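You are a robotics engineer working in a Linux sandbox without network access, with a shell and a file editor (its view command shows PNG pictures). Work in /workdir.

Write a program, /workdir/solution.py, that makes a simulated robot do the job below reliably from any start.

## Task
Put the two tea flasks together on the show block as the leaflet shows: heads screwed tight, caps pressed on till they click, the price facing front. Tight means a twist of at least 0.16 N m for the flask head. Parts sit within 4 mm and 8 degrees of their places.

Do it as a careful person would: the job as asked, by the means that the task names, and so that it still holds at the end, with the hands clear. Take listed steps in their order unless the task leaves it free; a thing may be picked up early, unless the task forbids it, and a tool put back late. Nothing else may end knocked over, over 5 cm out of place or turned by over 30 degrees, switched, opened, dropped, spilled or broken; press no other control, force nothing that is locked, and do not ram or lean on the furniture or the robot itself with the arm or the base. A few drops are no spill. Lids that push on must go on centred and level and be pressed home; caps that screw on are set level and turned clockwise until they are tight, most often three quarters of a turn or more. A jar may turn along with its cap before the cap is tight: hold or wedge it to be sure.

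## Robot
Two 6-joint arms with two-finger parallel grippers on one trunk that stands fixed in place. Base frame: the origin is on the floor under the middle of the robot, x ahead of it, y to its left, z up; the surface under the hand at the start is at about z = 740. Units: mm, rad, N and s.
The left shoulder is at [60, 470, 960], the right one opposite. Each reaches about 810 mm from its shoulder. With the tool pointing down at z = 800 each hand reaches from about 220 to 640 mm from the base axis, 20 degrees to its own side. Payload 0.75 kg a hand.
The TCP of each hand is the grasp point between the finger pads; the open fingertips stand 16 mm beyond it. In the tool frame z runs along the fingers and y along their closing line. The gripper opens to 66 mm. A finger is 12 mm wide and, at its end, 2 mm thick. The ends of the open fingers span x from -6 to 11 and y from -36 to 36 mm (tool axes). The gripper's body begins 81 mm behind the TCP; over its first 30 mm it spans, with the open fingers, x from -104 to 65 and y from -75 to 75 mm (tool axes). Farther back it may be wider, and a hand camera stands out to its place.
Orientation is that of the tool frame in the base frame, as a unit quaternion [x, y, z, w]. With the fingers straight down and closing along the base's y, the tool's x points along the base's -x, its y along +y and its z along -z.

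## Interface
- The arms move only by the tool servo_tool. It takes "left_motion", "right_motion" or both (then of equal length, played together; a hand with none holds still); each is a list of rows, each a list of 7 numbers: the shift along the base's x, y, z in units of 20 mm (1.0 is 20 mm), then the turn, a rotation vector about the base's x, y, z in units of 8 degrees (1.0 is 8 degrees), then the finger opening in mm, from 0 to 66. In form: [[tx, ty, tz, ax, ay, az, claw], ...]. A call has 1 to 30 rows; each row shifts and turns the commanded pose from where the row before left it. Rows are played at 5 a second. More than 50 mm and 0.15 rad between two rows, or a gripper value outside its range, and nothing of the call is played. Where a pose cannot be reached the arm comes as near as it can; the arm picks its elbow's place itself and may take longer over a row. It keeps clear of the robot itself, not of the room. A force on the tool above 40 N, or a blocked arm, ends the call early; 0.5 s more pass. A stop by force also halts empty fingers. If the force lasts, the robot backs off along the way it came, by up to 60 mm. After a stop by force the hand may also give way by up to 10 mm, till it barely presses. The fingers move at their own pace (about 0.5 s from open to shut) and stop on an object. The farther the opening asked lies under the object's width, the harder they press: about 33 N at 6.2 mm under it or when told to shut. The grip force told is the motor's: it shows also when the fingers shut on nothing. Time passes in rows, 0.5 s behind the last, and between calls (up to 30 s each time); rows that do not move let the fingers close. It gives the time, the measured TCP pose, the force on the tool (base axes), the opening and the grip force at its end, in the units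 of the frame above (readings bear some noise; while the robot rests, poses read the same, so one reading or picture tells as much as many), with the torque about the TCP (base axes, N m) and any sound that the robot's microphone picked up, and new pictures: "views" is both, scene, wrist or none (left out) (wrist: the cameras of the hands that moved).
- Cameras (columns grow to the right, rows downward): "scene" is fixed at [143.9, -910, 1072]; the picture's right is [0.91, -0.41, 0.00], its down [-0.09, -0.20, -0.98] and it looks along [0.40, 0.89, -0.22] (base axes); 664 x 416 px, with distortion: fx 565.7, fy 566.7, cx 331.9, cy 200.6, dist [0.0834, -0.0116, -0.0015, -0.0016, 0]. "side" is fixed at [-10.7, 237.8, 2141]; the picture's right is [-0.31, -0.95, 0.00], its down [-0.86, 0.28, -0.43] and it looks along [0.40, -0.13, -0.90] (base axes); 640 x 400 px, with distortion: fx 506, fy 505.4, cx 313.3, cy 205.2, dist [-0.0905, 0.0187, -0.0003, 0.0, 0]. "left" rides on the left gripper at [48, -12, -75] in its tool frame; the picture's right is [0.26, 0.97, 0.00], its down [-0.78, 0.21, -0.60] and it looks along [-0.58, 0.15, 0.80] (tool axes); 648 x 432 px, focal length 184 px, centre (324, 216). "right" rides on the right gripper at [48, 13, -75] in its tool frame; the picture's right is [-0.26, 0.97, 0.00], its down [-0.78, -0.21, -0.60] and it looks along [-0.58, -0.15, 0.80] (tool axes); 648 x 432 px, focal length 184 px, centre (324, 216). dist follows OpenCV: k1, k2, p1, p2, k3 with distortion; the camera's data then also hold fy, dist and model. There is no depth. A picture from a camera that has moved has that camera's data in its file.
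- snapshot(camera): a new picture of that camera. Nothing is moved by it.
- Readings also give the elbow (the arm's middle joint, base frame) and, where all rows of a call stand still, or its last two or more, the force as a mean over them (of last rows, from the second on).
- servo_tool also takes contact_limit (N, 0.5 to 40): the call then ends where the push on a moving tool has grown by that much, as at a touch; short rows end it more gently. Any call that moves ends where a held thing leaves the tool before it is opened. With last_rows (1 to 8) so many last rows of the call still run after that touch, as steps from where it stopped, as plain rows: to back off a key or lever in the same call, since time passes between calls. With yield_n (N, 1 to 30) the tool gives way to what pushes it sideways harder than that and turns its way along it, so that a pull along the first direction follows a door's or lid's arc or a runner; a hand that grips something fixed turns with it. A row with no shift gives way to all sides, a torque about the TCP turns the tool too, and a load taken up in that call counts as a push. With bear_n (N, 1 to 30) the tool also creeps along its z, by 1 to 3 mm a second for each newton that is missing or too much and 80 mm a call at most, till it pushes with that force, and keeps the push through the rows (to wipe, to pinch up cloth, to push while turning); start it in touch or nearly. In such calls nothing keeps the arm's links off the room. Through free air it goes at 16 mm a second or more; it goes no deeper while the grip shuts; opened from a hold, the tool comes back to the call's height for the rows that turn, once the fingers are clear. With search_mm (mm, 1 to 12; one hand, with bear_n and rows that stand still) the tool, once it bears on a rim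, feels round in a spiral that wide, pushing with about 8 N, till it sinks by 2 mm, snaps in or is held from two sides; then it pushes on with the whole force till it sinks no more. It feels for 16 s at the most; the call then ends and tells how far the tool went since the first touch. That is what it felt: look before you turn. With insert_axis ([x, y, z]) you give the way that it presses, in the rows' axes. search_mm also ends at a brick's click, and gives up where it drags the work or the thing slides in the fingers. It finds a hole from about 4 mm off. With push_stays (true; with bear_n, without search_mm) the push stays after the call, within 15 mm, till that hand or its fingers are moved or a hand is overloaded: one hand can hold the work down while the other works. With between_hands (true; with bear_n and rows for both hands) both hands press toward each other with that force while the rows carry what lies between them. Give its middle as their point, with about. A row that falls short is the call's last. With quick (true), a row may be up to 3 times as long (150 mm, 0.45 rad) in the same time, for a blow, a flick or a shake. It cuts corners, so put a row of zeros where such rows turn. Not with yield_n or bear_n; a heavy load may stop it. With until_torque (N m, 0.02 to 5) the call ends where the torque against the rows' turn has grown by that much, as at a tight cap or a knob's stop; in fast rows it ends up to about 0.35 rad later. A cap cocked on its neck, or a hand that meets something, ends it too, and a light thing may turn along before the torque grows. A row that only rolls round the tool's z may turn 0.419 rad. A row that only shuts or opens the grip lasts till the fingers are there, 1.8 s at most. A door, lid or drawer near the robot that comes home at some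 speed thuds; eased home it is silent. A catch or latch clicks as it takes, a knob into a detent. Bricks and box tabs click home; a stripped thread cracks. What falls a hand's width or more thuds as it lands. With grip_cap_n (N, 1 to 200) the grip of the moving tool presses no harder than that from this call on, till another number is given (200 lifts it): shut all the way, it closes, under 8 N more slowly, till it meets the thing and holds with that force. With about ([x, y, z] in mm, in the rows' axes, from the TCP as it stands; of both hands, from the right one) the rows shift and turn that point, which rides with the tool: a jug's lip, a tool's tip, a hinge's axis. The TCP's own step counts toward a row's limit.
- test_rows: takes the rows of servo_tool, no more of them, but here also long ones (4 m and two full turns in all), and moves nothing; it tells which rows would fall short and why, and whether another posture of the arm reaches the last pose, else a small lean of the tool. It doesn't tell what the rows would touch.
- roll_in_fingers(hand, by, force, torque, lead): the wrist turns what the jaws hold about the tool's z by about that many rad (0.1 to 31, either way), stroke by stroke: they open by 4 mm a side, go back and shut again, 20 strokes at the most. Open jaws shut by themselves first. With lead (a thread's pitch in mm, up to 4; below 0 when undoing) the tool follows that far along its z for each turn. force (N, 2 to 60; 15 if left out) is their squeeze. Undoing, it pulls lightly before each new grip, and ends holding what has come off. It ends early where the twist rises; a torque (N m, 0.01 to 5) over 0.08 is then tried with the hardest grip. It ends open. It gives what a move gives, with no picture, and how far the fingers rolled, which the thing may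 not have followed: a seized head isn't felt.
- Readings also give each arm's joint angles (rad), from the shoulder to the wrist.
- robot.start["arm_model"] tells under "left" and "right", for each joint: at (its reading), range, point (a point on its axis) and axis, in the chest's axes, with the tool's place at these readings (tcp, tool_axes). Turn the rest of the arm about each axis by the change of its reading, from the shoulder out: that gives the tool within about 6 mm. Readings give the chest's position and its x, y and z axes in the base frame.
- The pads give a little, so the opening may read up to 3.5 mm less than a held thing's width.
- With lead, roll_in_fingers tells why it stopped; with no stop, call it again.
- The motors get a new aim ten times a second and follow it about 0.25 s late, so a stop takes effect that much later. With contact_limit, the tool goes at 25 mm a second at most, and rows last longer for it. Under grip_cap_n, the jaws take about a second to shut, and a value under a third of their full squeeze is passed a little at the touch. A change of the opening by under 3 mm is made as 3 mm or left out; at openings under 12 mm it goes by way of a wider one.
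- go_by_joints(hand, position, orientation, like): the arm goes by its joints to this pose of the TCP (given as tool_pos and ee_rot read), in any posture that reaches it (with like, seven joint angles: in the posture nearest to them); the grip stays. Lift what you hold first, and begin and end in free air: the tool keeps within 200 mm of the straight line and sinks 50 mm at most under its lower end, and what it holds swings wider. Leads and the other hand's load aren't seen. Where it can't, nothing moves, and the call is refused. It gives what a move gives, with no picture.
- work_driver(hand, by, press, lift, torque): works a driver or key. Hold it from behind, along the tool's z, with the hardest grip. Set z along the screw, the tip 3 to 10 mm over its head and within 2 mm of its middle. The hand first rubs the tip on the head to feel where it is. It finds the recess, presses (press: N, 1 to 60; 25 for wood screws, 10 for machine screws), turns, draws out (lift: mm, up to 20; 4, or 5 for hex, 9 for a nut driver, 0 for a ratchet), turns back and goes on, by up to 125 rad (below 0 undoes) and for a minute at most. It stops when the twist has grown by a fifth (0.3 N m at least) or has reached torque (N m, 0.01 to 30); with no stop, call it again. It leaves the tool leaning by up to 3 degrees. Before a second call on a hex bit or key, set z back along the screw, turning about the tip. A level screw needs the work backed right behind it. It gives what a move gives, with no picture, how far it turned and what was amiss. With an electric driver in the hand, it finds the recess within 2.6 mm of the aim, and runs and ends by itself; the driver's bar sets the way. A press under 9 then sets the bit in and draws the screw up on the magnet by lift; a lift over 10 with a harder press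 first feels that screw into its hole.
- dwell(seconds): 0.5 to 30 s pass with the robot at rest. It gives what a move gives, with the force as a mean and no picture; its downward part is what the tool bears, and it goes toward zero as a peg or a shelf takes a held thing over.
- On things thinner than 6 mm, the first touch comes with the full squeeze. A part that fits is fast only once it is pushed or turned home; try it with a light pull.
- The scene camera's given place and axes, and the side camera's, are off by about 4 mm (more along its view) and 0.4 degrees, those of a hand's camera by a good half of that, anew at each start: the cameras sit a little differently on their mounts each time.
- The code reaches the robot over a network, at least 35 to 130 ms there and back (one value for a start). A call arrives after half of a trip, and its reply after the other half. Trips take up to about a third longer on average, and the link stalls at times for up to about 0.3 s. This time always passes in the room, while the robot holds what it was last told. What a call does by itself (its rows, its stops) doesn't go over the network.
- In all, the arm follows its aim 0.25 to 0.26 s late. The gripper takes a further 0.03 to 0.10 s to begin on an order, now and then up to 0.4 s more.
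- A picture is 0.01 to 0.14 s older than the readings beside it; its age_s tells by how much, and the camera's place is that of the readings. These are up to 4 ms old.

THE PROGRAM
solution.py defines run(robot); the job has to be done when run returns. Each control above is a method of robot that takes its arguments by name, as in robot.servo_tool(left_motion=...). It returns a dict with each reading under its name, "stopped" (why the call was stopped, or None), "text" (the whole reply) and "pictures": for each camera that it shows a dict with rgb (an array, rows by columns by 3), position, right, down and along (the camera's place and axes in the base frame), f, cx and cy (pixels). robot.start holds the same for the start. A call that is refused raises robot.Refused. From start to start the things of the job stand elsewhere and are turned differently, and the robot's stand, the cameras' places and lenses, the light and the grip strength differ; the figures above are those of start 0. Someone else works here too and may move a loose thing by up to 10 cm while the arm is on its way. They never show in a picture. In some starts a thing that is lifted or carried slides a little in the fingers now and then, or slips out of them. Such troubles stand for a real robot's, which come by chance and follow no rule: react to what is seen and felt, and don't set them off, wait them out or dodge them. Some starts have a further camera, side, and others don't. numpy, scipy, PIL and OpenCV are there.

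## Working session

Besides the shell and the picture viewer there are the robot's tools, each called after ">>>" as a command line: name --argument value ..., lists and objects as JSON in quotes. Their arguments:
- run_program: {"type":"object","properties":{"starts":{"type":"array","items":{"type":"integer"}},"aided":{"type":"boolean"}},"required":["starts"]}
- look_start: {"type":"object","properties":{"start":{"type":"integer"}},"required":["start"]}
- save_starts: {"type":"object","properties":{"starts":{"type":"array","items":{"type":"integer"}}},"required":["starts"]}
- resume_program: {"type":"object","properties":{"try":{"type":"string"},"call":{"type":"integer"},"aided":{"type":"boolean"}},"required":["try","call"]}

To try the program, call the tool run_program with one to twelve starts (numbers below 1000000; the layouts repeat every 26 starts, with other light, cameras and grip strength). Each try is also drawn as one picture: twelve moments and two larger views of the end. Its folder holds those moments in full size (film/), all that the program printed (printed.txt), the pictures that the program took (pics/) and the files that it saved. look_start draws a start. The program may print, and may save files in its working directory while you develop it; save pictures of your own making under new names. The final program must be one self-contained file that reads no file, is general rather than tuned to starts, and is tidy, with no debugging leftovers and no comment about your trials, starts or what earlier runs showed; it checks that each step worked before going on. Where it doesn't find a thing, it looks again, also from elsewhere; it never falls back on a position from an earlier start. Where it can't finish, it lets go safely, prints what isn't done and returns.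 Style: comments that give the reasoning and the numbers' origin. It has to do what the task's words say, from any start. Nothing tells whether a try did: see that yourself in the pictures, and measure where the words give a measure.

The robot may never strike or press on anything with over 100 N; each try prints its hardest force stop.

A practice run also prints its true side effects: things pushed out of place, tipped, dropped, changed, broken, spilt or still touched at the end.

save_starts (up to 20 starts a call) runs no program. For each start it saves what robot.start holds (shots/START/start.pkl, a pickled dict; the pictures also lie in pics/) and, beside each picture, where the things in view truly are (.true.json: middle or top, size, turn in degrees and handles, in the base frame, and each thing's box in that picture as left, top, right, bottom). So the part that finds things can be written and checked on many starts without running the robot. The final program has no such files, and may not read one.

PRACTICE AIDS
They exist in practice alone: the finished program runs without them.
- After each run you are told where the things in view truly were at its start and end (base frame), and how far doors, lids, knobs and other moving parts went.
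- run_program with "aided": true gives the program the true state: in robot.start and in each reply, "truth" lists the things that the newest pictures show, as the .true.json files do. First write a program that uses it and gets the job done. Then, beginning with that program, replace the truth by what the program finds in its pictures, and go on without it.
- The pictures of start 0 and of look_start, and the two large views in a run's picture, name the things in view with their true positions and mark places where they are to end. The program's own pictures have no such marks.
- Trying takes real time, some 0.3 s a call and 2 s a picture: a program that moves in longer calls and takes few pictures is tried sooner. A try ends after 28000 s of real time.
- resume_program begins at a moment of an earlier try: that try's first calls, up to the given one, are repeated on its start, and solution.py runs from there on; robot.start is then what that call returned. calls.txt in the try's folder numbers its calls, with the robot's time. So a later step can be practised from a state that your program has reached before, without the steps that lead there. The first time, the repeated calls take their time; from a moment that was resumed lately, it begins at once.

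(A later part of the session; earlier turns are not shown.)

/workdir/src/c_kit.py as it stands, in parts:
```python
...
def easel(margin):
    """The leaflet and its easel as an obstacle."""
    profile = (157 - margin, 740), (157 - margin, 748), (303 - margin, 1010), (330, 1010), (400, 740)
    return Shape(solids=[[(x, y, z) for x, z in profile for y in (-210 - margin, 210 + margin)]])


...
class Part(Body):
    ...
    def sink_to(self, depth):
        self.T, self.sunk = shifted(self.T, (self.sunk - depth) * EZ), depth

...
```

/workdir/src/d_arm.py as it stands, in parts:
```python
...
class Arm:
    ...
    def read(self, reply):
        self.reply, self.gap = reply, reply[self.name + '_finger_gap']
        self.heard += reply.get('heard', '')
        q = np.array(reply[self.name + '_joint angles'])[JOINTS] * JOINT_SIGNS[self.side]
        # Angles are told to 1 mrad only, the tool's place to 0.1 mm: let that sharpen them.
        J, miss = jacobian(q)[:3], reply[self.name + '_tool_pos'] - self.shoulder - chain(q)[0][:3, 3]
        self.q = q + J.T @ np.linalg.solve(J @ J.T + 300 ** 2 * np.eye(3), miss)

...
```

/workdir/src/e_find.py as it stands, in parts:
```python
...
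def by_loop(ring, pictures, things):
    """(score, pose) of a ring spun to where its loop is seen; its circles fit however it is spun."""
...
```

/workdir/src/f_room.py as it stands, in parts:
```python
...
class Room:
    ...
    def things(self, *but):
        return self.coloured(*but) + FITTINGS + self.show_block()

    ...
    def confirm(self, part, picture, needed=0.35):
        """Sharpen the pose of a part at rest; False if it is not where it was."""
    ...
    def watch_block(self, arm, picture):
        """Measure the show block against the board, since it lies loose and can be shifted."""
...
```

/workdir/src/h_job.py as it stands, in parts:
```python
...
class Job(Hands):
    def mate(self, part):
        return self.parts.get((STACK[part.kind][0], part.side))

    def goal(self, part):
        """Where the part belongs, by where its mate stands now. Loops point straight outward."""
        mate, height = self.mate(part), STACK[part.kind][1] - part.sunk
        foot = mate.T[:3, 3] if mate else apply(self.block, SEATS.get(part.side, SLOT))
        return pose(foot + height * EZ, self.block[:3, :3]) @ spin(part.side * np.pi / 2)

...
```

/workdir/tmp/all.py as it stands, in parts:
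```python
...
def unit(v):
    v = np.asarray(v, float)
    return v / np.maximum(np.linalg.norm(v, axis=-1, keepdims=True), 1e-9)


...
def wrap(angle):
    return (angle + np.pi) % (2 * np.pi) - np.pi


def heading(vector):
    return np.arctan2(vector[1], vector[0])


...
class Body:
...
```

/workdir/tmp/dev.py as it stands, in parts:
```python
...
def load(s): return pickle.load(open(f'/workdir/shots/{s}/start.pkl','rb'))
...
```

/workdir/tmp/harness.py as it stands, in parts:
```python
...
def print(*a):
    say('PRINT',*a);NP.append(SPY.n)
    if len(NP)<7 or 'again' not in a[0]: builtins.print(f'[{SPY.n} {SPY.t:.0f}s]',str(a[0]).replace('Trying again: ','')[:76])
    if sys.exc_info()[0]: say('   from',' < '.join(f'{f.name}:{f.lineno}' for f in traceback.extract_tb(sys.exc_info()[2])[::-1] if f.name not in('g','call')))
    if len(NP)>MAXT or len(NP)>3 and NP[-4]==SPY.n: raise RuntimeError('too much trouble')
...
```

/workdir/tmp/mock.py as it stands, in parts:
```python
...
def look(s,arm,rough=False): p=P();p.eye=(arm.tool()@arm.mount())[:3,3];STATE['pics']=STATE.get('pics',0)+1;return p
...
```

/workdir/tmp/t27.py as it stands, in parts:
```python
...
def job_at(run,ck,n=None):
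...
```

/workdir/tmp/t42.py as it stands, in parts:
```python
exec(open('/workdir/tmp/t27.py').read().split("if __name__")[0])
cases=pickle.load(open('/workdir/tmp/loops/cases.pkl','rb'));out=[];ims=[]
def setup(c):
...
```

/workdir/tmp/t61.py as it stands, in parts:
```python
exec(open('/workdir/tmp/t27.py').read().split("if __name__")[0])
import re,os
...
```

```bash
cd /workdir; grep -n "loop\|stroke\|PRINT\|==\|depth" runs/036_start139/dev.txt | awk -F'[][ ]' '$2>=380 && $2<=580' | cut -c1-210 | head -70; echo; awk -F'[][ ]' '$2>=215 && $2<=262' runs/036_start138/dev.txt | cut -c1-200
```

```text
212:[386 701s]  stroke 60 press 14 -> 60 sunk 4.5 F 24 bo(2,-0 z760 y-159 t0) fl(2,-0 z764 y-167 t0) st(3,-0 z852 y-114 t0) ri(13,4 z876 y20 t0) he(2,-0 z884 y121 t0)
214:[393 713s]  stroke 60 press 14 -> 60 sunk 4.5 F 25 bo(2,-0 z760 y179 t0) fl(3,-0 z764 y133 t0) st(3,-0 z852 y-174 t0) ri(12,-7 z876 y-39 t0) he(3,-0 z884 y61 t0)
219:[397 723s]  loop False 0.00/1 e-t [-9.2 -4.1  0. ] tilt 0/0 yaw -96/-39 z876
222:[405 742s]  stroke 60 press 14 -> 60 sunk 4.5 F 25 bo(2,-0 z760 y143 t0) fl(2,-0 z764 y74 t0) st(1,-0 z852 y127 t0) ri(-0,-11 z876 y-98 t0) he(2,-0 z884 y3 t0)
224:[412 754s]  stroke 60 press 14 -> 60 sunk 4.5 F 23 bo(2,-0 z760 y133 t0) fl(3,-0 z764 y15 t0) st(2,-0 z852 y69 t0) ri(-8,-4 z876 y-158 t0) he(3,-0 z884 y-57 t0)
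229:[416 764s]  loop True 0.55/6 e-t [ 1.4 -0.1 -1.1] tilt 0/0 yaw -158/-158 z876
232:[424 781s]  stroke 26 press 24 -> 26 sunk 4.5 F 32 bo(2,-0 z760 y123 t0) fl(3,-0 z764 y-7 t0) st(2,1 z852 y46 t0) ri(-9,-0 z876 y180 t0) he(3,-0 z884 y-82 t0)
234:[431 791s]  stroke 26 press 24 -> 26 sunk 4.5 F 33 bo(2,-0 z760 y104 t0) fl(3,-0 z764 y-33 t0) st(3,1 z852 y21 t0) ri(-7,5 z876 y154 t0) he(3,-0 z884 y-108 t0)
239:[435 800s]  loop True 0.59/6 e-t [ 1.5 -0.9 -0.8] tilt 0/0 yaw 154/154 z876
243:[441 814s]  stroke 32 press 0 -> 32 sunk 4.5 F 19 bo(2,-0 z760 y90 t0) fl(2,1 z764 y-68 t0) st(2,1 z852 y-14 t0) ri(-3,10 z875 y118 t0) he(2,1 z883 y-143 t0)
245:[446 822s]  stroke 32 press 0 -> 32 sunk 4.5 F 19 bo(2,-1 z760 y85 t0) fl(3,-1 z764 y-100 t0) st(3,-1 z852 y-46 t0) ri(4,9 z876 y86 t0) he(3,-1 z884 y-175 t0)
250:[450 830s]  loop True 0.46/6 e-t [ 1.4 -0.7 -0.7] tilt 0/0 yaw 82/86 z876
254:[457 843s]  stroke -8 press 0 -> -8 sunk 4.5 F 18 bo(2,-1 z760 y87 t0) fl(3,-1 z764 y-92 t0) st(3,-1 z852 y-38 t0) ri(3,10 z876 y94 t0) he(3,-1 z884 y-167 t0)
260:[461 850s]  loop True 0.45/6 e-t [-1.1 -0.8 -0.6] tilt 0/0 yaw 102/94 z876
264:[468 865s]  stroke 13 press 0 -> 13 sunk 4.5 F 18 bo(1,-1 z760 y86 t0) fl(1,-1 z764 y-105 t0) st(-0,-2 z852 y-51 t0) ri(3,10 z876 y81 t0) he(1,-1 z884 y-180 t0)
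269:[472 873s]  loop True 0.50/6 e-t [ 0.8 -1.3 -0.8] tilt 0/0 yaw 82/81 z876
273:[479 886s]  stroke -8 press 0 -> -8 sunk 4.5 F 18 bo(1,-2 z760 y87 t0) fl(1,-3 z764 y-97 t0) st(-0,-3 z852 y-43 t0) ri(1,9 z876 y89 t0) he(1,-3 z884 y-172 t0)
279:[483 894s]  loop True 0.46/6 e-t [-0.6 -2.  -0.3] tilt 0/0 yaw 100/89 z876
284:[491 908s]  stroke 10 press 0 -> 10 sunk 4.5 F 18 bo(1,-1 z760 y84 t0) fl(-0,-1 z764 y-107 t0) st(-0,-1 z852 y-53 t0) ri(3,10 z876 y79 t0) he(-0,-1 z884 y178 t0)
289:[495 916s]  loop True 0.45/6 e-t [ 0.5 -1.6 -0.9] tilt 0/0 yaw 80/79 z876
294:[504 934s]  stroke -10 press 0 -> -10 sunk 4.5 F 17 bo(1,-1 z760 y85 t0) fl(1,-1 z764 y-97 t0) st(1,-1 z852 y-43 t0) ri(2,10 z876 y88 t0) he(1,-1 z884 y-173 t0)
300:[508 942s]  loop True 0.46/6 e-t [ 1.1 -1.9 -0.2] tilt 0/0 yaw 85/88 z876
303:[514 954s]  stroke -5 press 0 -> -5 sunk 4.5 F 18 bo(1,-1 z760 y85 t0) fl(2,-2 z764 y-92 t0) st(2,-3 z852 y-38 t0) ri(2,9 z876 y93 t0) he(2,-2 z884 y-167 t0)
309:[518 961s]  loop True 0.44/6 e-t [-1.6 -1.9 -0.5] tilt 0/0 yaw 104/93 z876
310:[518 961s] PRINT Trying again: the left carry ring does not follow its flask.
311:[518 961s]    from point_loop:267 < screw:286 < advance:365 < work:410
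312:[522 970s] == left head placed [] pics 148
320:[530 988s]  stroke 15 press 0 -> 15 sunk 4.5 F 18 bo(1,-1 z760 y79 t0) fl(-0,-2 z764 y-107 t0) st(1,-2 z852 y-53 t0) ri(3,8 z876 y78 t0) he(-0,-2 z884 y178 t0)
325:[534 997s]  loop True 0.46/6 e-t [ 0.4 -0.9 -0.7] tilt 0/0 yaw 79/78 z876
328:[540 1010s]  stroke -10 press 0 -> -11 sunk 4.5 F 17 bo(2,-0 z760 y82 t0) fl(2,1 z764 y-96 t0) st(3,-0 z852 y-42 t0) ri(3,11 z876 y89 t0) he(2,1 z884 y-172 t0)
334:[544 1018s]  loop True 0.46/6 e-t [ 0.6 -1.9 -0.7] tilt 0/0 yaw 90/89 z876
335:[544 1018s] == right head  [] pics 154
341:[556 1039s] == right head  ['right'] pics 158

[216 388s]  rest right carry ring True 0.72/3 e-t [-1.3 -0.5 -1. ] tilt 1/0 yaw -0/0 z756
[220 393s]  held  0.85/1 gap 53.0 pad [-0.4  0.8  3.2] e-t [-1.4 -0.2 -0.4] tilt 0/0 yaw -0/0 z787
[220 393s] == right carry ring  ['right'] pics 71
[223 403s]  held  0.86/1 gap 53.0 pad [-0.5  1.   3. ] e-t [ 0.2 -0.2 -1.3] tilt 0/0 yaw -90/-90 z917
[223 403s]  rest right flask True 0.70/1 e-t [ 0.  -1.2  0. ] tilt 0/0 z764
[225 405s]  held  0.86/1 gap 53.0 pad [-0.5  0.9  3. ] e-t [ 0.3 -0.2 -1.7] tilt 0/0 yaw -90/-90 z901
[225 405s]  rest right flask True 0.73/1 e-t [ 0.2 -1.1  0. ] tilt 0/0 z764
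[227 408s]  held  0.86/1 gap 53.0 pad [-0.4  0.9  3. ] e-t [ 1.   0.1 -1. ] tilt 0/0 yaw -90/-90 z886
[229 410s]  held  0.78/1 gap 53.0 pad [-0.1  0.6  3.5] e-t [ 1.   0.6 -1.8] tilt 0/0 yaw -90/-90 z876
[232 413s]  seated right carry ring True 0.83/1 (array([ 0.6,  1.3, -1.9]), np.float64(0.7)) bo(1,1 z760 y-114 t0) fl(1,2 z764 y-175 t0) ri(-0,-9 z876 y-93 t0)
[232 413s] == right carry ring placed [] pics 76
[232 413s] == left strainer  [] pics 76
[234 419s]  plan left left strainer to [-261.7  147.5  756.2] cost 30.5 tilt 123 world tilt 42 az -5 [-2.3 12.1  6.8 -0.8  5.7 -1.2]
[234 419s]  plan left left strainer to [ 15.2  60.2 851.6] cost 0.6 tilt 48 world tilt 38 az 30 [-5.9  8.7 13.7 -6.3 13.2 -7.8]
[234 419s]  plan left left strainer to [-252.5  138.3  756.2] cost 23.9 tilt 126 world tilt 44 az -4 [-2.9 12.   7.1  3.1  5.5 -4.1]
[234 419s]  plan left left strainer to [ 15.2  60.2 851.6] cost 0.8 tilt 48 world tilt 38 az 60 [-5.6  6.8 17.7 -9.2  9.3 -9. ]
[234 419s]  plan left left strainer to [-240.   135.   756.2] cost 25.5 tilt 126 world tilt 44 az -4 [-2.9 12.   7.1  3.1  5.5 -4.1]
[234 419s]  plan left left strainer to [ 15.2  60.2 851.6] cost 1.0 tilt 45 world tilt 41 az 90 [ -6.    5.6  21.1 -15.7   6.1  -7.2]
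[234 419s]  plan left left strainer to [-218.3  147.5  756.2] cost 47.6 tilt 123 world tilt 42 az -5 [-2.3 12.1  6.8 -0.8  5.7 -1.2]
[234 419s]  plan left left strainer to [ 15.2  60.2 851.6] cost 3.0 tilt 78 world tilt 8 az -210 [-9.5  5.4 18.7  0.8  6.6 26.9]
[234 419s]  plan left left strainer to [-215.   160.   756.2] cost 24.0 tilt 126 world tilt 44 az -4 [-2.9 12.   7.1  3.1  5.5 -4.1]
[234 419s]  plan left left strainer to [ 15.2  60.2 851.6] cost 4.4 tilt 78 world tilt 8 az -180 [-10.    5.8  17.8   1.5   7.5  20.6]
[234 419s]  plan left left strainer to [-218.3  172.5  756.2] cost 24.0 tilt 126 world tilt 44 az -4 [-2.9 12.   7.1  3.1  5.5 -4.1]
[234 419s]  plan left left strainer to [ 15.2  60.2 851.6] cost 2.5 tilt 78 world tilt 8 az -150 [-10.2   6.4  16.5   1.6   8.9  15.2]
[234 419s]  plan left left strainer to [-227.5  181.7  756.2] cost 24.1 tilt 126 world tilt 44 az -4 [-2.9 12.   7.1  3.1  5.5 -4.1]
[234 419s]  plan left left strainer to [ 15.2  60.2 851.6] cost 0.4 tilt 45 world tilt 41 az -120 [-11.8   9.9  11.4   5.3  15.4   7.8]
[234 419s]  plan left left strainer to [-240.   185.   756.2] cost 24.1 tilt 126 world tilt 44 az -4 [-2.9 12.   7.1  3.1  5.5 -4.1]
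[234 419s]  plan left left strainer to [ 15.2  60.2 851.6] cost 0.7 tilt 54 world tilt 32 az -90 [-10.5  10.7   8.9   2.5  17.    5.2]
[234 419s]  plan left left strainer to [-252.5  181.7  756.2] cost 23.6 tilt 126 world tilt 44 az -4 [-2.9 12.   7.1  3.1  5.5 -4.1]
[234 419s]  plan left left strainer to [ 15.2  60.2 851.6] cost 2.2 tilt 66 world tilt 20 az -60 [-9.2  9.6 10.4  0.2 15.1  1.5]
[234 419s]  plan left left strainer to [-261.7  172.5  756.2] cost 30.3 tilt 123 world tilt 42 az -5 [-2.3 12.1  6.8 -0.8  5.7 -1.2]
[234 419s]  plan left left strainer to [ 15.2  60.2 851.6] cost 1.6 tilt 60 world tilt 26 az -30 [-8.2 10.4  9.2 -1.4 16.5 -2.3]
[234 419s]  plan left left strainer to [-165.   280.   764.2] cost 24.0 tilt 126 world tilt 44 az -4 [-2.9 12.   7.1  3.1  5.5 -4.1]
[234 419s]  plan left left strainer to [ 15.2  60.2 851.6] cost 0.7 tilt 54 world tilt 32 az 0 [-4.3 10.7  8.8 -2.4 17.4 -3.6]
[234 419s]  plan left left strainer to [-161.7  267.5  764.2] cost 24.1 tilt 126 world tilt 44 az -4 [-2.9 12.   7.1  3.1  5.5 -4.1]
[234 419s]  plan left left strainer to [ 15.2  60.2 851.6] cost 0.4 tilt 45 world tilt 41 az 30 [-2.9 10.1 10.8 -5.1 16.3 -6.4]
[236 454s]  rest left strainer True 0.72/1 e-t [-0.   0.9  0.2] tilt 84/84 z729
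[238 456s]  rest left strainer True 0.74/1 e-t [0.  1.2 0. ] tilt 84/84 z729
[240 459s]   settle 2 [-0.   0.4  1.6] [0.6 0.3 0.1]
[242 461s]  rest left strainer True 0.69/1 e-t [-1.3  1.4  0.7] tilt 87/84 z729
[242 461s] PRINT Trying again: the left arm cannot go that way.
[242 461s]    from sure:303 < glide:299 < pick:188 < fetch:79 < advance:363 < work:410
[246 473s] == left strainer  [] pics 79
[246 473s]  plan left left strainer to [-252.5  138.3  756.2] cost 17.5 tilt 129 world tilt 42 az -2 [-2.4 11.9  7.2  0.1  5.3 -2.5]
[246 473s]  plan left left strainer to [ 15.2  60.2 851.6] cost 0.8 tilt 48 world tilt 38 az 60 [-5.6  6.8 17.7 -9.2  9.3 -9. ]
[246 473s]  plan left left strainer to [-240.   135.   756.2] cost 22.1 tilt 129 world tilt 42 az -2 [-2.4 11.9  7.2  0.1  5.3 -2.5]
[246 473s]  plan left left strainer to [ 15.2  60.2 851.6] cost 1.0 tilt 45 world tilt 41 az 90 [ -6.    5.6  21.1 -15.7   6.1  -7.2]
[246 473s]  plan left left strainer to [-215.   160.   756.2] cost 17.6 tilt 129 world tilt 42 az -2 [-2.4 11.9  7.2  0.1  5.3 -2.5]
[246 473s]  plan left left strainer to [ 15.2  60.2 851.6] cost 4.5 tilt 78 world tilt 8 az -180 [-10.    5.8  17.8   1.5   7.5  20.6]
[246 473s]  plan left left strainer to [-218.3  172.5  756.2] cost 17.6 tilt 129 world tilt 42 az -2 [-2.4 11.9  7.2  0.1  5.3 -2.5]
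[246 473s]  plan left left strainer to [ 15.2  60.2 851.6] cost 2.5 tilt 78 world tilt 8 az -150 [-10.2   6.4  16.5   1.6   8.9  15.2]
[246 473s]  plan left left strainer to [-227.5  181.7  756.2] cost 17.8 tilt 129 world tilt 42 az -2 [-2.4 11.9  7.2  0.1  5.3 -2.5]
[246 473s]  plan left left strainer to [ 15.2  60.2 851.6] cost 0.4 tilt 45 world tilt 41 az -120 [-11.8   9.9  11.4   5.2  15.4   7.8]
[246 473s]  plan left left strainer to [-240.   185.   756.2] cost 17.6 tilt 129 world tilt 42 az -2 [-2.4 11.9  7.2  0.1  5.3 -2.5]
[246 473s]  plan left left strainer to [ 15.2  60.2 851.6] cost 0.7 tilt 54 world tilt 32 az -90 [-10.5  10.7   8.9   2.5  17.    5.2]
[246 473s]  plan left left strainer to [-252.5  181.7  756.2] cost 16.9 tilt 129 world tilt 42 az -2 [-2.4 11.9  7.2  0.1  5.3 -2.5]
[246 473s]  plan left left strainer to [ 15.2  60.2 851.6] cost 2.2 tilt 66 world tilt 20 az -60 [-9.2  9.7 10.4  0.2 15.1  1.5]
[246 473s]  plan left left strainer to [-165.   280.   764.2] cost 17.5 tilt 129 world tilt 42 az -2 [-2.4 11.9  7.2  0.1  5.3 -2.5]
[246 473s]  plan left left strainer to [ 15.2  60.2 851.6] cost 0.7 tilt 54 world tilt 32 az 0 [-4.3 10.7  8.8 -2.4 17.4 -3.6]
[246 473s]  plan left left strainer to [-161.7  267.5  764.2] cost 17.7 tilt 129 world tilt 42 az -2 [-2.4 11.9  7.2  0.1  5.3 -2.5]
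[246 473s]  plan left left strainer to [ 15.2  60.2 851.6] cost 0.4 tilt 45 world tilt 41 az 30 [-2.9 10.1 10.8 -5.1 16.2 -6.4]
[246 473s]  plan left left strainer to [-152.5  258.3  764.2] cost 17.6 tilt 129 world tilt 42 az -2 [-2.4 11.9  7.2  0.1  5.3 -2.5]
[246 473s]  plan left left strainer to [ 15.2  60.2 851.6] cost 0.5 tilt 45 world tilt 41 az 60 [-2.1  7.9 15.3 -7.5 12.3 -8. ]
[246 473s]  plan left left strainer to [-140.   255.   764.2] cost 17.6 tilt 129 world tilt 42 az -2 [-2.4 11.9  7.2  0.1  5.3 -2.5]
[246 473s]  plan left left strainer to [ 15.2  60.2 851.6] cost 0.7 tilt 45 world tilt 41 az 90 [ -1.9   6.2  19.3 -11.2   8.4  -8.4]
[246 473s]  plan left left strainer to [-115.   280.   764.2] cost 25.6 tilt 129 world tilt 42 az -2 [-2.4 11.9  7.2  0.1  5.3 -2.5]
[246 473s]  plan left left strainer to [ 15.2  60.2 851.6] cost 1.2 tilt 45 world tilt 41 az -180 [-8.2  5.  21.9 17.1  5.4  7.5]
[248 508s]  rest left strainer True 0.75/1 e-t [-1.   0.6  0.9] tilt 85/84 z729
[250 510s]  rest left strainer True 0.73/1 e-t [-0.6  1.   0.6] tilt 85/84 z729
[253 516s]   settle 3 [-0.7  0.6  0.8] [ 0.1  0.1 -0.2]
[255 518s]  rest left strainer True 0.67/1 e-t [-0.   1.3  0.2] tilt 85/84 z729
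[259 525s]  held  0.67/1 gap 31.9 pad [-5.1 -0.1  6.1] e-t [ 0.5  1.3 -1.3] tilt 85/85 z777
[262 536s]  held  0.56/10 gap 31.9 pad [-6.5 -0.5  5.2] e-t [ 0.5  2.1 -0.5] tilt 82/85 z767
```

View /workdir/runs/036_start139/film.png

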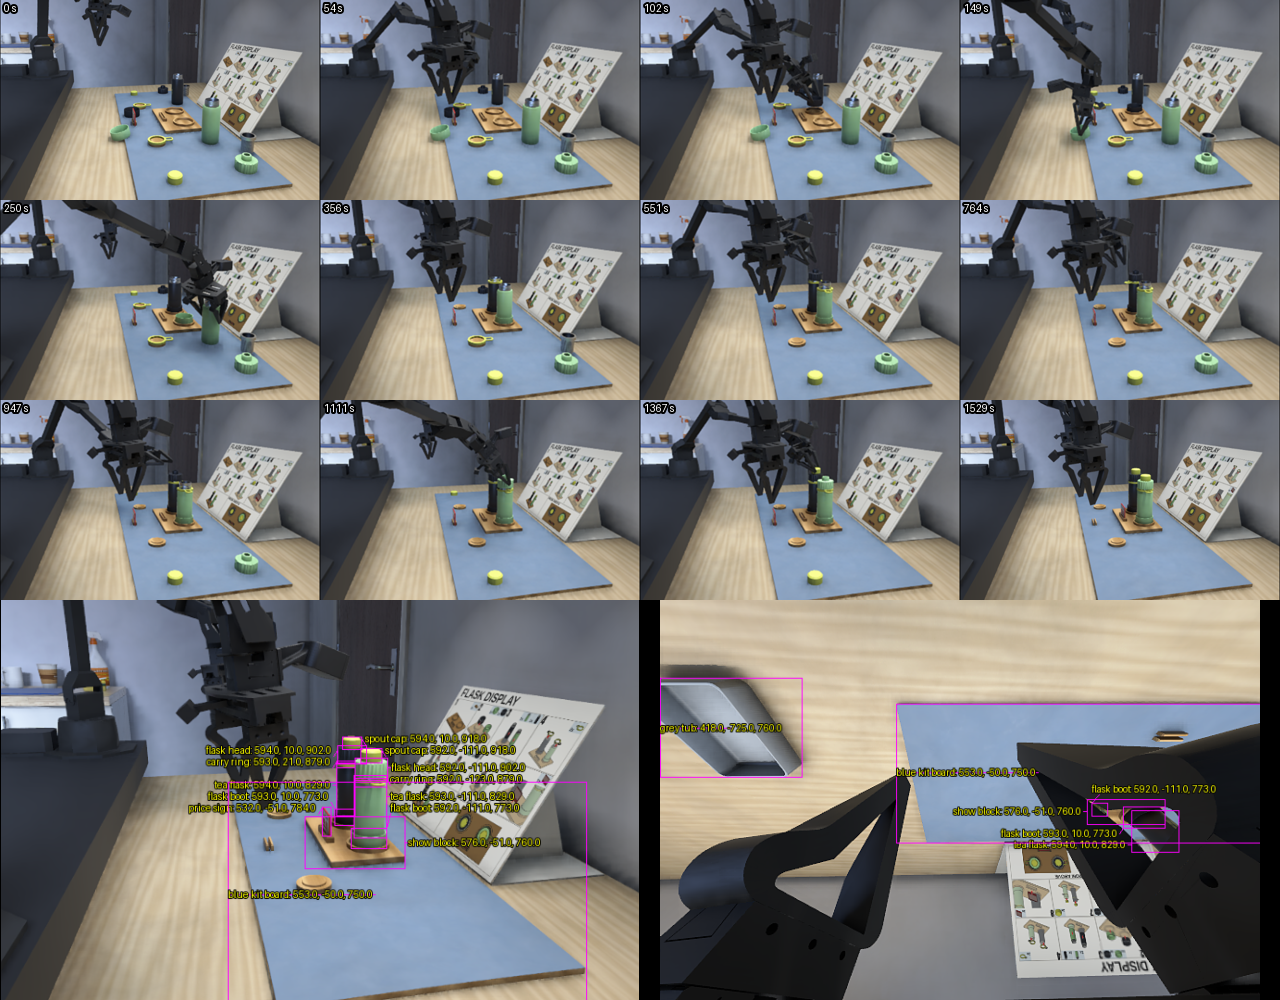

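```bash
cd /workdir; cat tmp/t27.py; cat tmp/fm.py; python3 - <<'E'
import re,glob,numpy as np
rows=[]
for f in sorted(glob.glob('runs/03[0126]_*/dev.txt')):
    for l in open(f):
        m=re.match(r'\[(\d+) .* loop True ([\d.]+)/.*yaw (-?\d+)/(-?\d+)',l)
        if m:
            e=(int(m[3])-int(m[4])+180)%360-180
            rows.append((f.split('/')[1],int(m[1]),float(m[2]),int(m[4]),e))
e=np.array([r[4] for r in rows]);y=np.array([r[3] for r in rows])
near=np.abs(np.abs(y)-90)<20
print(len(rows),near.sum(),np.bincount(np.abs(e[near])))
for r in rows:
    if abs(r[4])>=4 and abs(abs(r[3])-90)<20: print(r)
E
```

```text
# offline replay of a look: run, checkpoint, snapshot call
exec(open('/workdir/tmp/dev.py').read())
def job_at(run,ck,n=None):
    d=glob.glob(f'/workdir/runs/{run}*')[0]
    st=pickle.load(open(f'{d}/ck/{ck}.pkl','rb'));log=pickle.load(open(d+'/log.pkl','rb'))
    class R:
        Refused=KeyError
        start=load(0)
        def snapshot(s,camera): return {'pictures':{camera:run_pic(run,s.n)}}
    r=R();job=Job(r,np.eye(4));by={p.name:p for p in job.parts.values()}
    for nm,dd in st['parts'].items(): vars(by[nm]).update(dd)
    job.platform.T=st['platform'];job.block=st['block']
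    for k,dd in st['arms'].items(): vars(job.arms[k]).update(dd);job.arms[k].held=by.get(dd['held'])
    def goto(n):
        r.n=n;last=[x for m,name,k,x in log if m<n and name!='snapshot'][-1]
        for a in job.arms.values(): a.read(last)
        job.truth=[x for m,name,k,x in log if m<=n and x.get('truth')][-1]['truth'] if any(x.get('truth') for m,name,k,x in log) else None
    job.goto=goto;job.KIT=st['KIT']
    if n: goto(n)
    return job
if __name__=='__main__' and sys.argv[0].endswith('t27.py'):
    job=job_at('022_start26',64,66);arm=job.arms[-1]
    print(np.sqrt(np.diag(arm.P))/Arm.DOUBT, arm.x/Arm.DOUBT)
    x,P=arm.x.copy(),arm.P.copy();ims=[]
    for stages in (((6,True),(3,False)),((14,True),(6,True),(3,False)),((20,True),(8,True),(3,False)),((12,False),(6,False),(3,False))):
        arm.x,arm.P=x.copy(),P.copy()
        p=arm.snapshot();arm.x[18:],arm.P[18:],arm.P[:,18:]=0,0,0;arm.P[18:,18:]=np.diag(arm.DOUBT[18:]**2)
        t0=arm.tool()
        f=arm.learn(p,lambda x:arm.tool(p.q,x)@arm.mount(x),[BOARD]+job.show_block(),job.coloured()+FITTINGS,stages)
        print(stages,f.support,f.count,f.a,twist(arm.tool(),t0)*[1,1,1,57,57,57],np.sqrt(np.diag(f.covariance)))
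        ims.append(show(p,[BOARD]+job.show_block(),job.coloured()+FITTINGS))
    grid(ims,2)
import sys,glob,cv2,numpy as np
# fm.py run first last [cols]: montage of logged fits
a=sys.argv;fs=[f for f in sorted(glob.glob(glob.glob(f'/workdir/runs/{a[1]}*')[0]+'/fits/*.jpg')) if int(a[2])<=int(f.split('/')[-1][:4])<=int(a[3])]
cols=int(a[4]) if len(a)>4 else 4;W=330
m=np.zeros((W*((len(fs)+cols-1)//cols),W*cols,3),np.uint8)
for k,f in enumerate(fs):
    i=cv2.imread(f);s=W/max(i.shape);i=cv2.resize(i,None,fx=s,fy=s,interpolation=cv2.INTER_AREA)[:W,:W];m[k//cols*W:k//cols*W+i.shape[0],k%cols*W:k%cols*W+i.shape[1]]=i
cv2.imwrite('/workdir/tmp/m.png',m)
451 267 [111 110  23   6   4   6   1   2   1   1   0   2]
('030_start79', 529, 0.51, 90, 7)
('030_start79', 554, 0.48, 89, -5)
('031_start103', 807, 0.58, 90, 5)
('031_start79', 415, 0.5, 90, 9)
('032_start117', 781, 0.46, 89, 5)
('032_start118', 754, 0.6, 90, 5)
('032_start121', 434, 0.57, 90, 4)
('032_start121', 744, 0.56, 89, 4)
('032_start129', 586, 0.43, -93, -7)
('036_start130', 362, 0.52, 72, 5)
('036_start139', 450, 0.46, 86, -4)
('036_start139', 461, 0.45, 94, 8)
('036_start139', 483, 0.46, 89, 11)
('036_start139', 518, 0.44, 93, 11)
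('036_start139', 840, 0.43, 89, -4)
('036_start140', 513, 0.49, 107, 5)
('036_start140', 524, 0.41, 85, 6)
```

```bash
cd /workdir; python3 tmp/fm.py 036_start139 450 545 5; ls runs/036_start139/ck | sort -n | tr '\n' ' '
```

```text
22.pkl 33.pkl 39.pkl 51.pkl 72.pkl 86.pkl 105.pkl 119.pkl 130.pkl 143.pkl 161.pkl 175.pkl 197.pkl 211.pkl 233.pkl 245.pkl 256.pkl 270.pkl 284.pkl 297.pkl 309.pkl 522.pkl 544.pkl 556.pkl 594.pkl 728.pkl 741.pkl 755.pkl 769.pkl 784.pkl 798.pkl 809.pkl 827.pkl 836.pkl 
```

View /workdir/tmp/m.png

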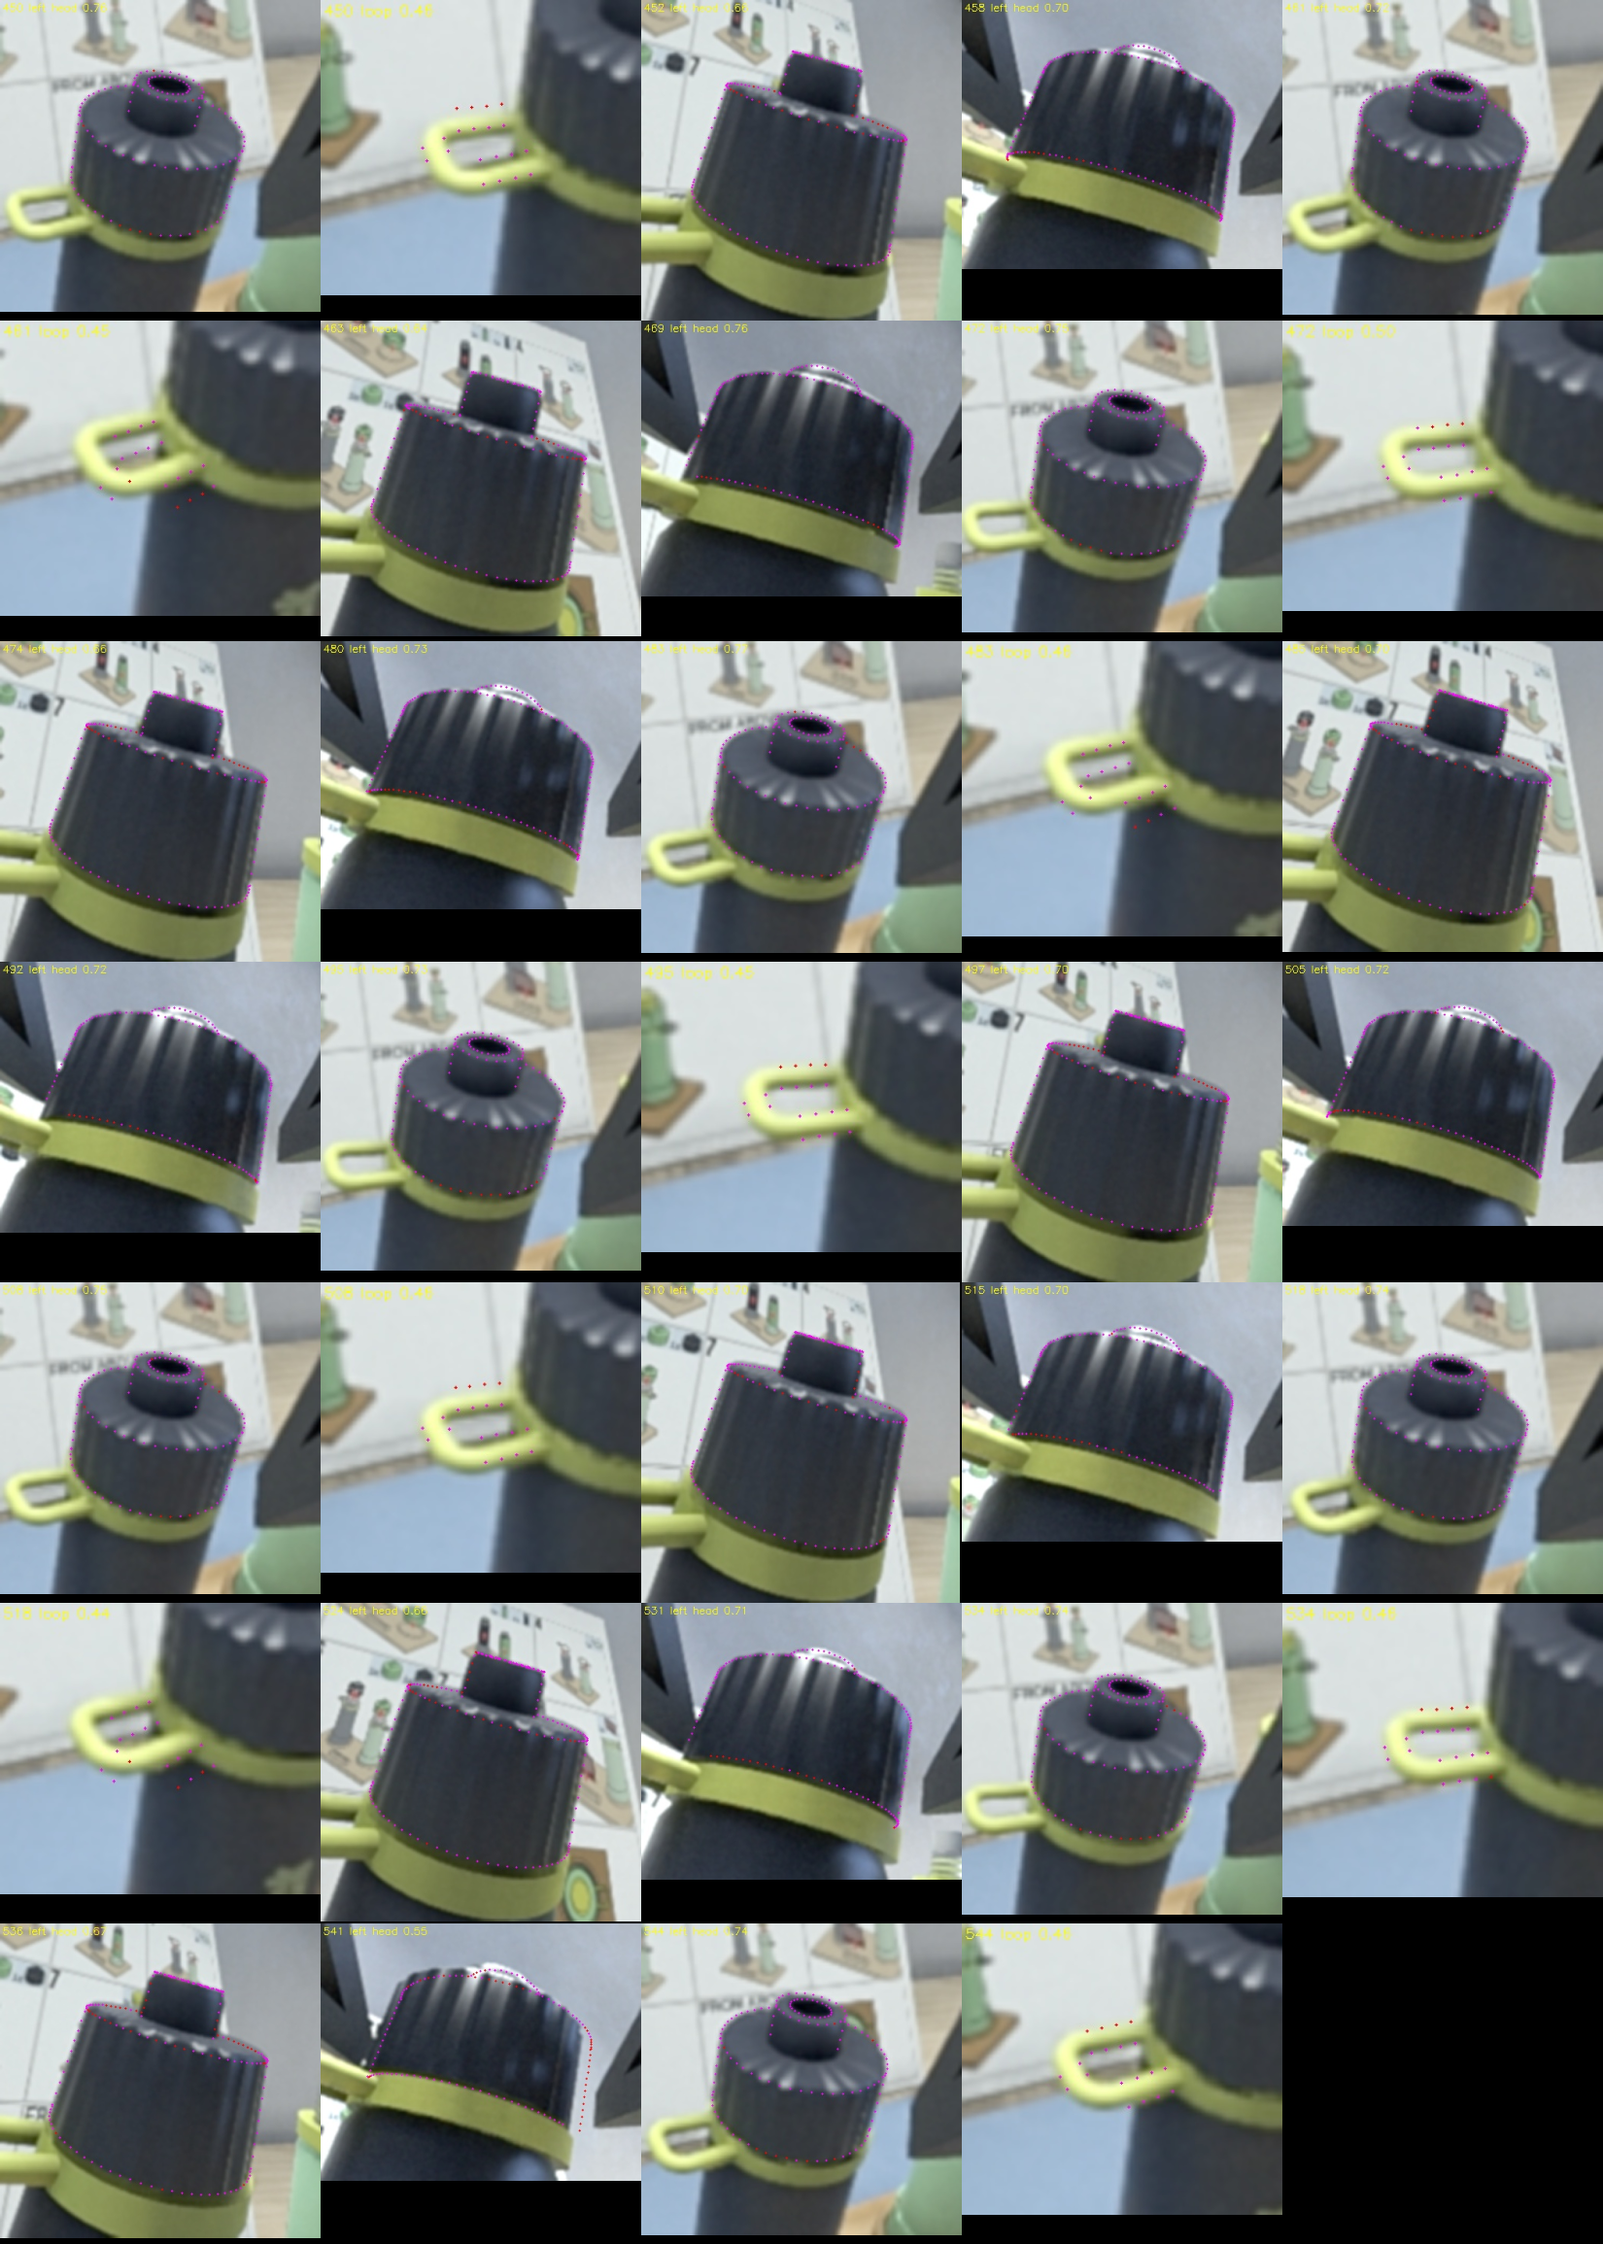

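```bash
cd /workdir; cat tmp/dev.py | head -70; grep -n "inspect" runs/036_start139/dev.txt | tail -8; grep -n "inspect" runs/036_start131/dev.txt | tail -8
```

```text
import glob,pickle,time,sys,json
for _f in sorted(glob.glob('/workdir/src/[a-z]_*.py')): exec(compile(open(_f).read(),_f,'exec'))
np.set_printoptions(precision=2,suppress=True,linewidth=170)
def load(s): return pickle.load(open(f'/workdir/shots/{s}/start.pkl','rb'))
def truth(s):
    th={}
    for f in glob.glob(f'/workdir/shots/{s}/pics/*.true.json'):
        for t in json.load(open(f))['things']: th[(t['name'],tuple(t['centre']))]=t
    return list(th.values())
def show(pic,bodies=(),others=(),sc=1,crop=None,rot180=None,text='',gain=None,about=None,w=80):
    im=pic.rgb[...,::-1]; gain=gain or 200/np.percentile(im,97)
    im=cv2.resize(np.clip(255*(im*gain/255)**.8,0,255).astype(np.uint8),None,fx=sc,fy=sc,interpolation=cv2.INTER_CUBIC)
    if len(bodies):
        e=Edges(pic,bodies,others,3); s=e.support()
        for (u,v),k in zip(e.uv,s): cv2.circle(im,(int((u+.5)*sc),int((v+.5)*sc)),1 if sc>1.9 else 0,(255,0,255) if k>.3 else (0,0,255),-1)
    if about is not None:
        u,v=pic.project(np.array(about,float)).clip(w,pic.size-w).astype(int); crop=(u-w,v-w,u+w,v+w)
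    if crop: im=im[int(crop[1]*sc):int(crop[3]*sc),int(crop[0]*sc):int(crop[2]*sc)]
    if rot180 is None: rot180=pic.dist is None
    im=(im[::-1,::-1] if rot180 else im).copy()
    cv2.putText(im,str(text),(3,14),0,.45,(0,255,255)); return im
def grid(ims,cols,f='/workdir/tmp/m.png'):
    H=max(i.shape[0] for i in ims);W=max(i.shape[1] for i in ims)
    m=np.zeros((H*((len(ims)+cols-1)//cols),W*cols,3),np.uint8)
    for k,i in enumerate(ims): m[k//cols*H:k//cols*H+i.shape[0],k%cols*W:k%cols*W+i.shape[1]]=i
    cv2.imwrite(f,m)
def toolpose(r,h): return pose(r[h+'_tool_pos'],Rotation.from_quat(r[h+'_ee_rot']).as_matrix())
def run_pic(run,n):
    d=glob.glob(f'/workdir/runs/{run}*')[0]
    ns=[int(l.split()[0]) for l in open(d+'/calls.txt') if 'snapshot' in l]
    fs=sorted([f for f in glob.glob(d+'/pics/*.png') if not f.split('/')[-1].startswith('000')],key=lambda f:int(f.split('/')[-1].split('_')[0]))
    f=fs[ns.index(n)-len(ns)]; j=json.load(open(f[:-4]+'.json')); j['rgb']=cv2.imread(f)[...,::-1]
    return j
323:[534 997s]  inspect left [-117.8  102.7  106.9] 0.78
332:[544 1018s]  inspect left [-113.3  101.   109.3] 0.77
394:[669 1226s]  inspect right [-89.4 -61.7 152.3] 0.81
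406:[693 1264s]  inspect right [-89.6 -61.1 157.1] 0.82
425:[728 1327s]  inspect right [-88.6 -61.4 154.9] 0.80
475:[813 1470s]  inspect left [-88.4 100.6 129.7] 0.64
489:[840 1515s]  inspect left [-116.9  104.1  107.1] 0.77
495:[844 1524s]  inspect right [-89.8 -60.9 152.3] 0.82
250:[443 778s]  inspect left [-118.7   99.3  110.7] 0.74
293:[538 953s]  inspect right [-88.2 -60.8 150.8] 0.84
303:[557 983s]  inspect right [-89.5 -60.6 153.7] 0.84
312:[576 1013s]  inspect right [-88.2 -60.7 153.1] 0.84
328:[604 1065s]  inspect right [-88.4 -60.5 154. ] 0.84
372:[687 1212s]  inspect left [-92.4  95.6 135.7] 0.68
389:[721 1268s]  inspect left [-116.6   99.4  111.5] 0.75
395:[725 1277s]  inspect right [-89.9 -61.6 150. ] 0.84
```

```bash
cd /workdir; nproc; cat > tmp/t70.py <<'E'
# data set of loop sightings
exec(open('/workdir/tmp/t27.py').read())
import re,os,multiprocessing as mp
def one(f):
    run=f.split('/')[-2];cks=sorted(int(x[:-4]) for x in os.listdir(f[:-7]+'ck'));out=[];side=None
    for l in open(f):
        m=re.match(r'\[(\d+) .* inspect (left|right)',l)
        if m: side=1 if m[2]=='left' else -1
        m=re.match(r'\[(\d+) .* loop (True|False) ([\d.]+)/.*yaw (-?\d+)/(-?\d+)',l)
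        if not m: continue
        n=int(m[1]);ck=max(c for c in cks if c<n)
        try:
            job=job_at(run,ck,n);arm=job.arms[side];head=job.parts[HEAD,side];ring=job.parts[RING,side]
            st=pickle.load(open(f[:-7]+f'ck/{ck}.pkl','rb'));job.leaflet=Body(easel(3),st['leaflet'])
            if head.placed: head.sink_to(4.5)
            p=job.look(arm);job.watch_block(arm,p);job.confirm(head if head.placed else job.mate(ring),p)
        except Exception as e: print(run,n,repr(e));continue
        p.rgb=p.rgb.astype(np.float16);p.log=None
        out.append(dict(run=run,n=n,side=side,pic=p,T=job.goal(ring),things=[Body(b.shape,b.T) for b in job.things(ring)],true=int(m[5]),old=int(m[4]),seen=m[2]=='True'))
    pickle.dump(out,open(f'/workdir/tmp/loops/{run}.pkl','wb'));return len(out)
os.makedirs('/workdir/tmp/loops',exist_ok=True);cv2.setNumThreads(1)
with mp.Pool(4) as P: print(sum(P.map(one,sorted(glob.glob('/workdir/runs/03[0126]_*/dev.txt')),1)))
E
time OMP_NUM_THREADS=1 OPENBLAS_NUM_THREADS=1 python3 tmp/t70.py; du -sh tmp/loops; df -h /workdir | tail -1
```

```text
2
483
780M	tmp/loops
/dev/vda        252G  8.8G   73G  11% /
real	1m14.771s
user	2m20.234s
sys	0m5.297s
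```

```bash
cd /workdir; cat > tmp/t71.py <<'E'
exec(open('/workdir/tmp/dev.py').read())
import multiprocessing as mp
VAR=eval(sys.argv[1])
def one(f):
    out=[]
    for d in pickle.load(open(f,'rb')):
        p=d['pic'];p.rgb=p.rgb.astype(np.float32);p.log=np.log(p.rgb+12);row=[]
        for a,b in VAR:
            LOOP.shape.step=unit(a) if a else np.zeros(3);RING.shape.step=unit(b) if b else np.zeros(3)
            ring=Part(RING,d['side'],'yellow',d['T']);ring.placed=True
            s,T=by_loop(ring,[p],d['things']);row.append((s,wrap(heading(T[:3,0])-d['true']*DEG)/DEG))
        out.append((d['run'],d['n'],d['true'],row))
    return out
cv2.setNumThreads(1)
with mp.Pool(2) as P: R=sum(P.map(one,sorted(glob.glob('/workdir/tmp/loops/*.pkl')),1),[])
y=np.array([r[2] for r in R]);A=np.array([r[3] for r in R]);near=np.abs(np.abs(y)-90)<20
for k,v in enumerate(VAR):
    s,e=A[:,k].T;ok=s>.35
    print(v,'near seen',(ok&near).sum(),'/',near.sum(),np.bincount(np.abs(e[ok&near]).round().astype(int).clip(0,12)),'score q',np.percentile(s[near],[0,1,5,50]),'mean L/R',e[ok&near&(y>0)].mean().round(1),e[ok&near&(y<0)].mean().round(1))
    print('     far seen',(ok&~near).sum(),'/',(~near).sum(),np.bincount(np.abs(e[ok&~near]).round().astype(int).clip(0,12)))
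pickle.dump(R,open('/workdir/tmp/t71.pkl','wb'))
E
time OMP_NUM_THREADS=1 OPENBLAS_NUM_THREADS=1 python3 tmp/t71.py "[(None,None),((-.5,-.5,1),None),((-.5,-.5,1),(-.5,-.5,1)),((-.6,-.7,1),None),((-.6,-.7,1),(-.6,-.7,1))]"
```

```text
multiprocessing.pool.RemoteTraceback: 
"""
Traceback (most recent call last):
  File "/workdir/tmp/t71.py", line 7, in one
    p=d['pic'];p.rgb=p.rgb.astype(np.float32);p.log=np.log(p.rgb+12);row=[]
      ~^^^^^^^
KeyError: 'pic'
"""

The above exception was the direct cause of the following exception:

Traceback (most recent call last):
  File "/workdir/tmp/t71.py", line 15, in <module>
    with mp.Pool(2) as P: R=sum(P.map(one,sorted(glob.glob('/workdir/tmp/loops/*.pkl')),1),[])
                                ~~~~~^^^^^^^^^^^^^^^^^^^^^^^^^^^^^^^^^^^^^^^^^^^^^^^^^^^^^
KeyError: 'pic'

real	1m43.303s
user	3m17.510s
sys	0m0.432s
```

```bash
cd /workdir; ls tmp/loops | grep -v "^03[0126]_start" | head; sed -i "s#loops/\*.pkl#loops/03[0126]_start*.pkl#" tmp/t71.py; time OMP_NUM_THREADS=1 OPENBLAS_NUM_THREADS=1 python3 tmp/t71.py "[(None,None),((-.5,-.5,1),None),((-.5,-.5,1),(-.5,-.5,1)),((-.6,-.7,1),None),((-.6,-.7,1),(-.6,-.7,1))]"
```

```text
cases.pkl
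(None, None) near seen 268 / 273 [112 109  24   3   7   6   3   2   0   1   0   1] score q [0.   0.31 0.43 0.55] mean L/R 1.1 -0.6
     far seen 184 / 210 [76 75 13  4  7  6  1  2]
((-0.5, -0.5, 1), None) near seen 265 / 273 [110 115  20   5   2  10   2   0   1] score q [0.   0.28 0.37 0.5 ] mean L/R 1.1 -0.5
     far seen 138 / 210 [51 66  8  5  4  2  1  0  1]
((-0.5, -0.5, 1), (-0.5, -0.5, 1)) near seen 265 / 273 [100  74  57  30   2   1   1] score q [0.   0.28 0.37 0.5 ] mean L/R 1.6 -0.3
     far seen 138 / 210 [54 41 29 11  2  0  0  1]
((-0.6, -0.7, 1), None) near seen 265 / 273 [125 109  20   1   5   4   1] score q [0.   0.31 0.39 0.53] mean L/R 0.8 -0.5
     far seen 160 / 210 [69 74  7  3  4  1  1  0  1]
((-0.6, -0.7, 1), (-0.6, -0.7, 1)) near seen 265 / 273 [145 105  10   2   2   1] score q [0.   0.31 0.39 0.53] mean L/R 0.0 -0.1
     far seen 160 / 210 [79 61 16  2  0  1  1]
real	1m46.199s
user	3m16.806s
sys	0m0.516s
```

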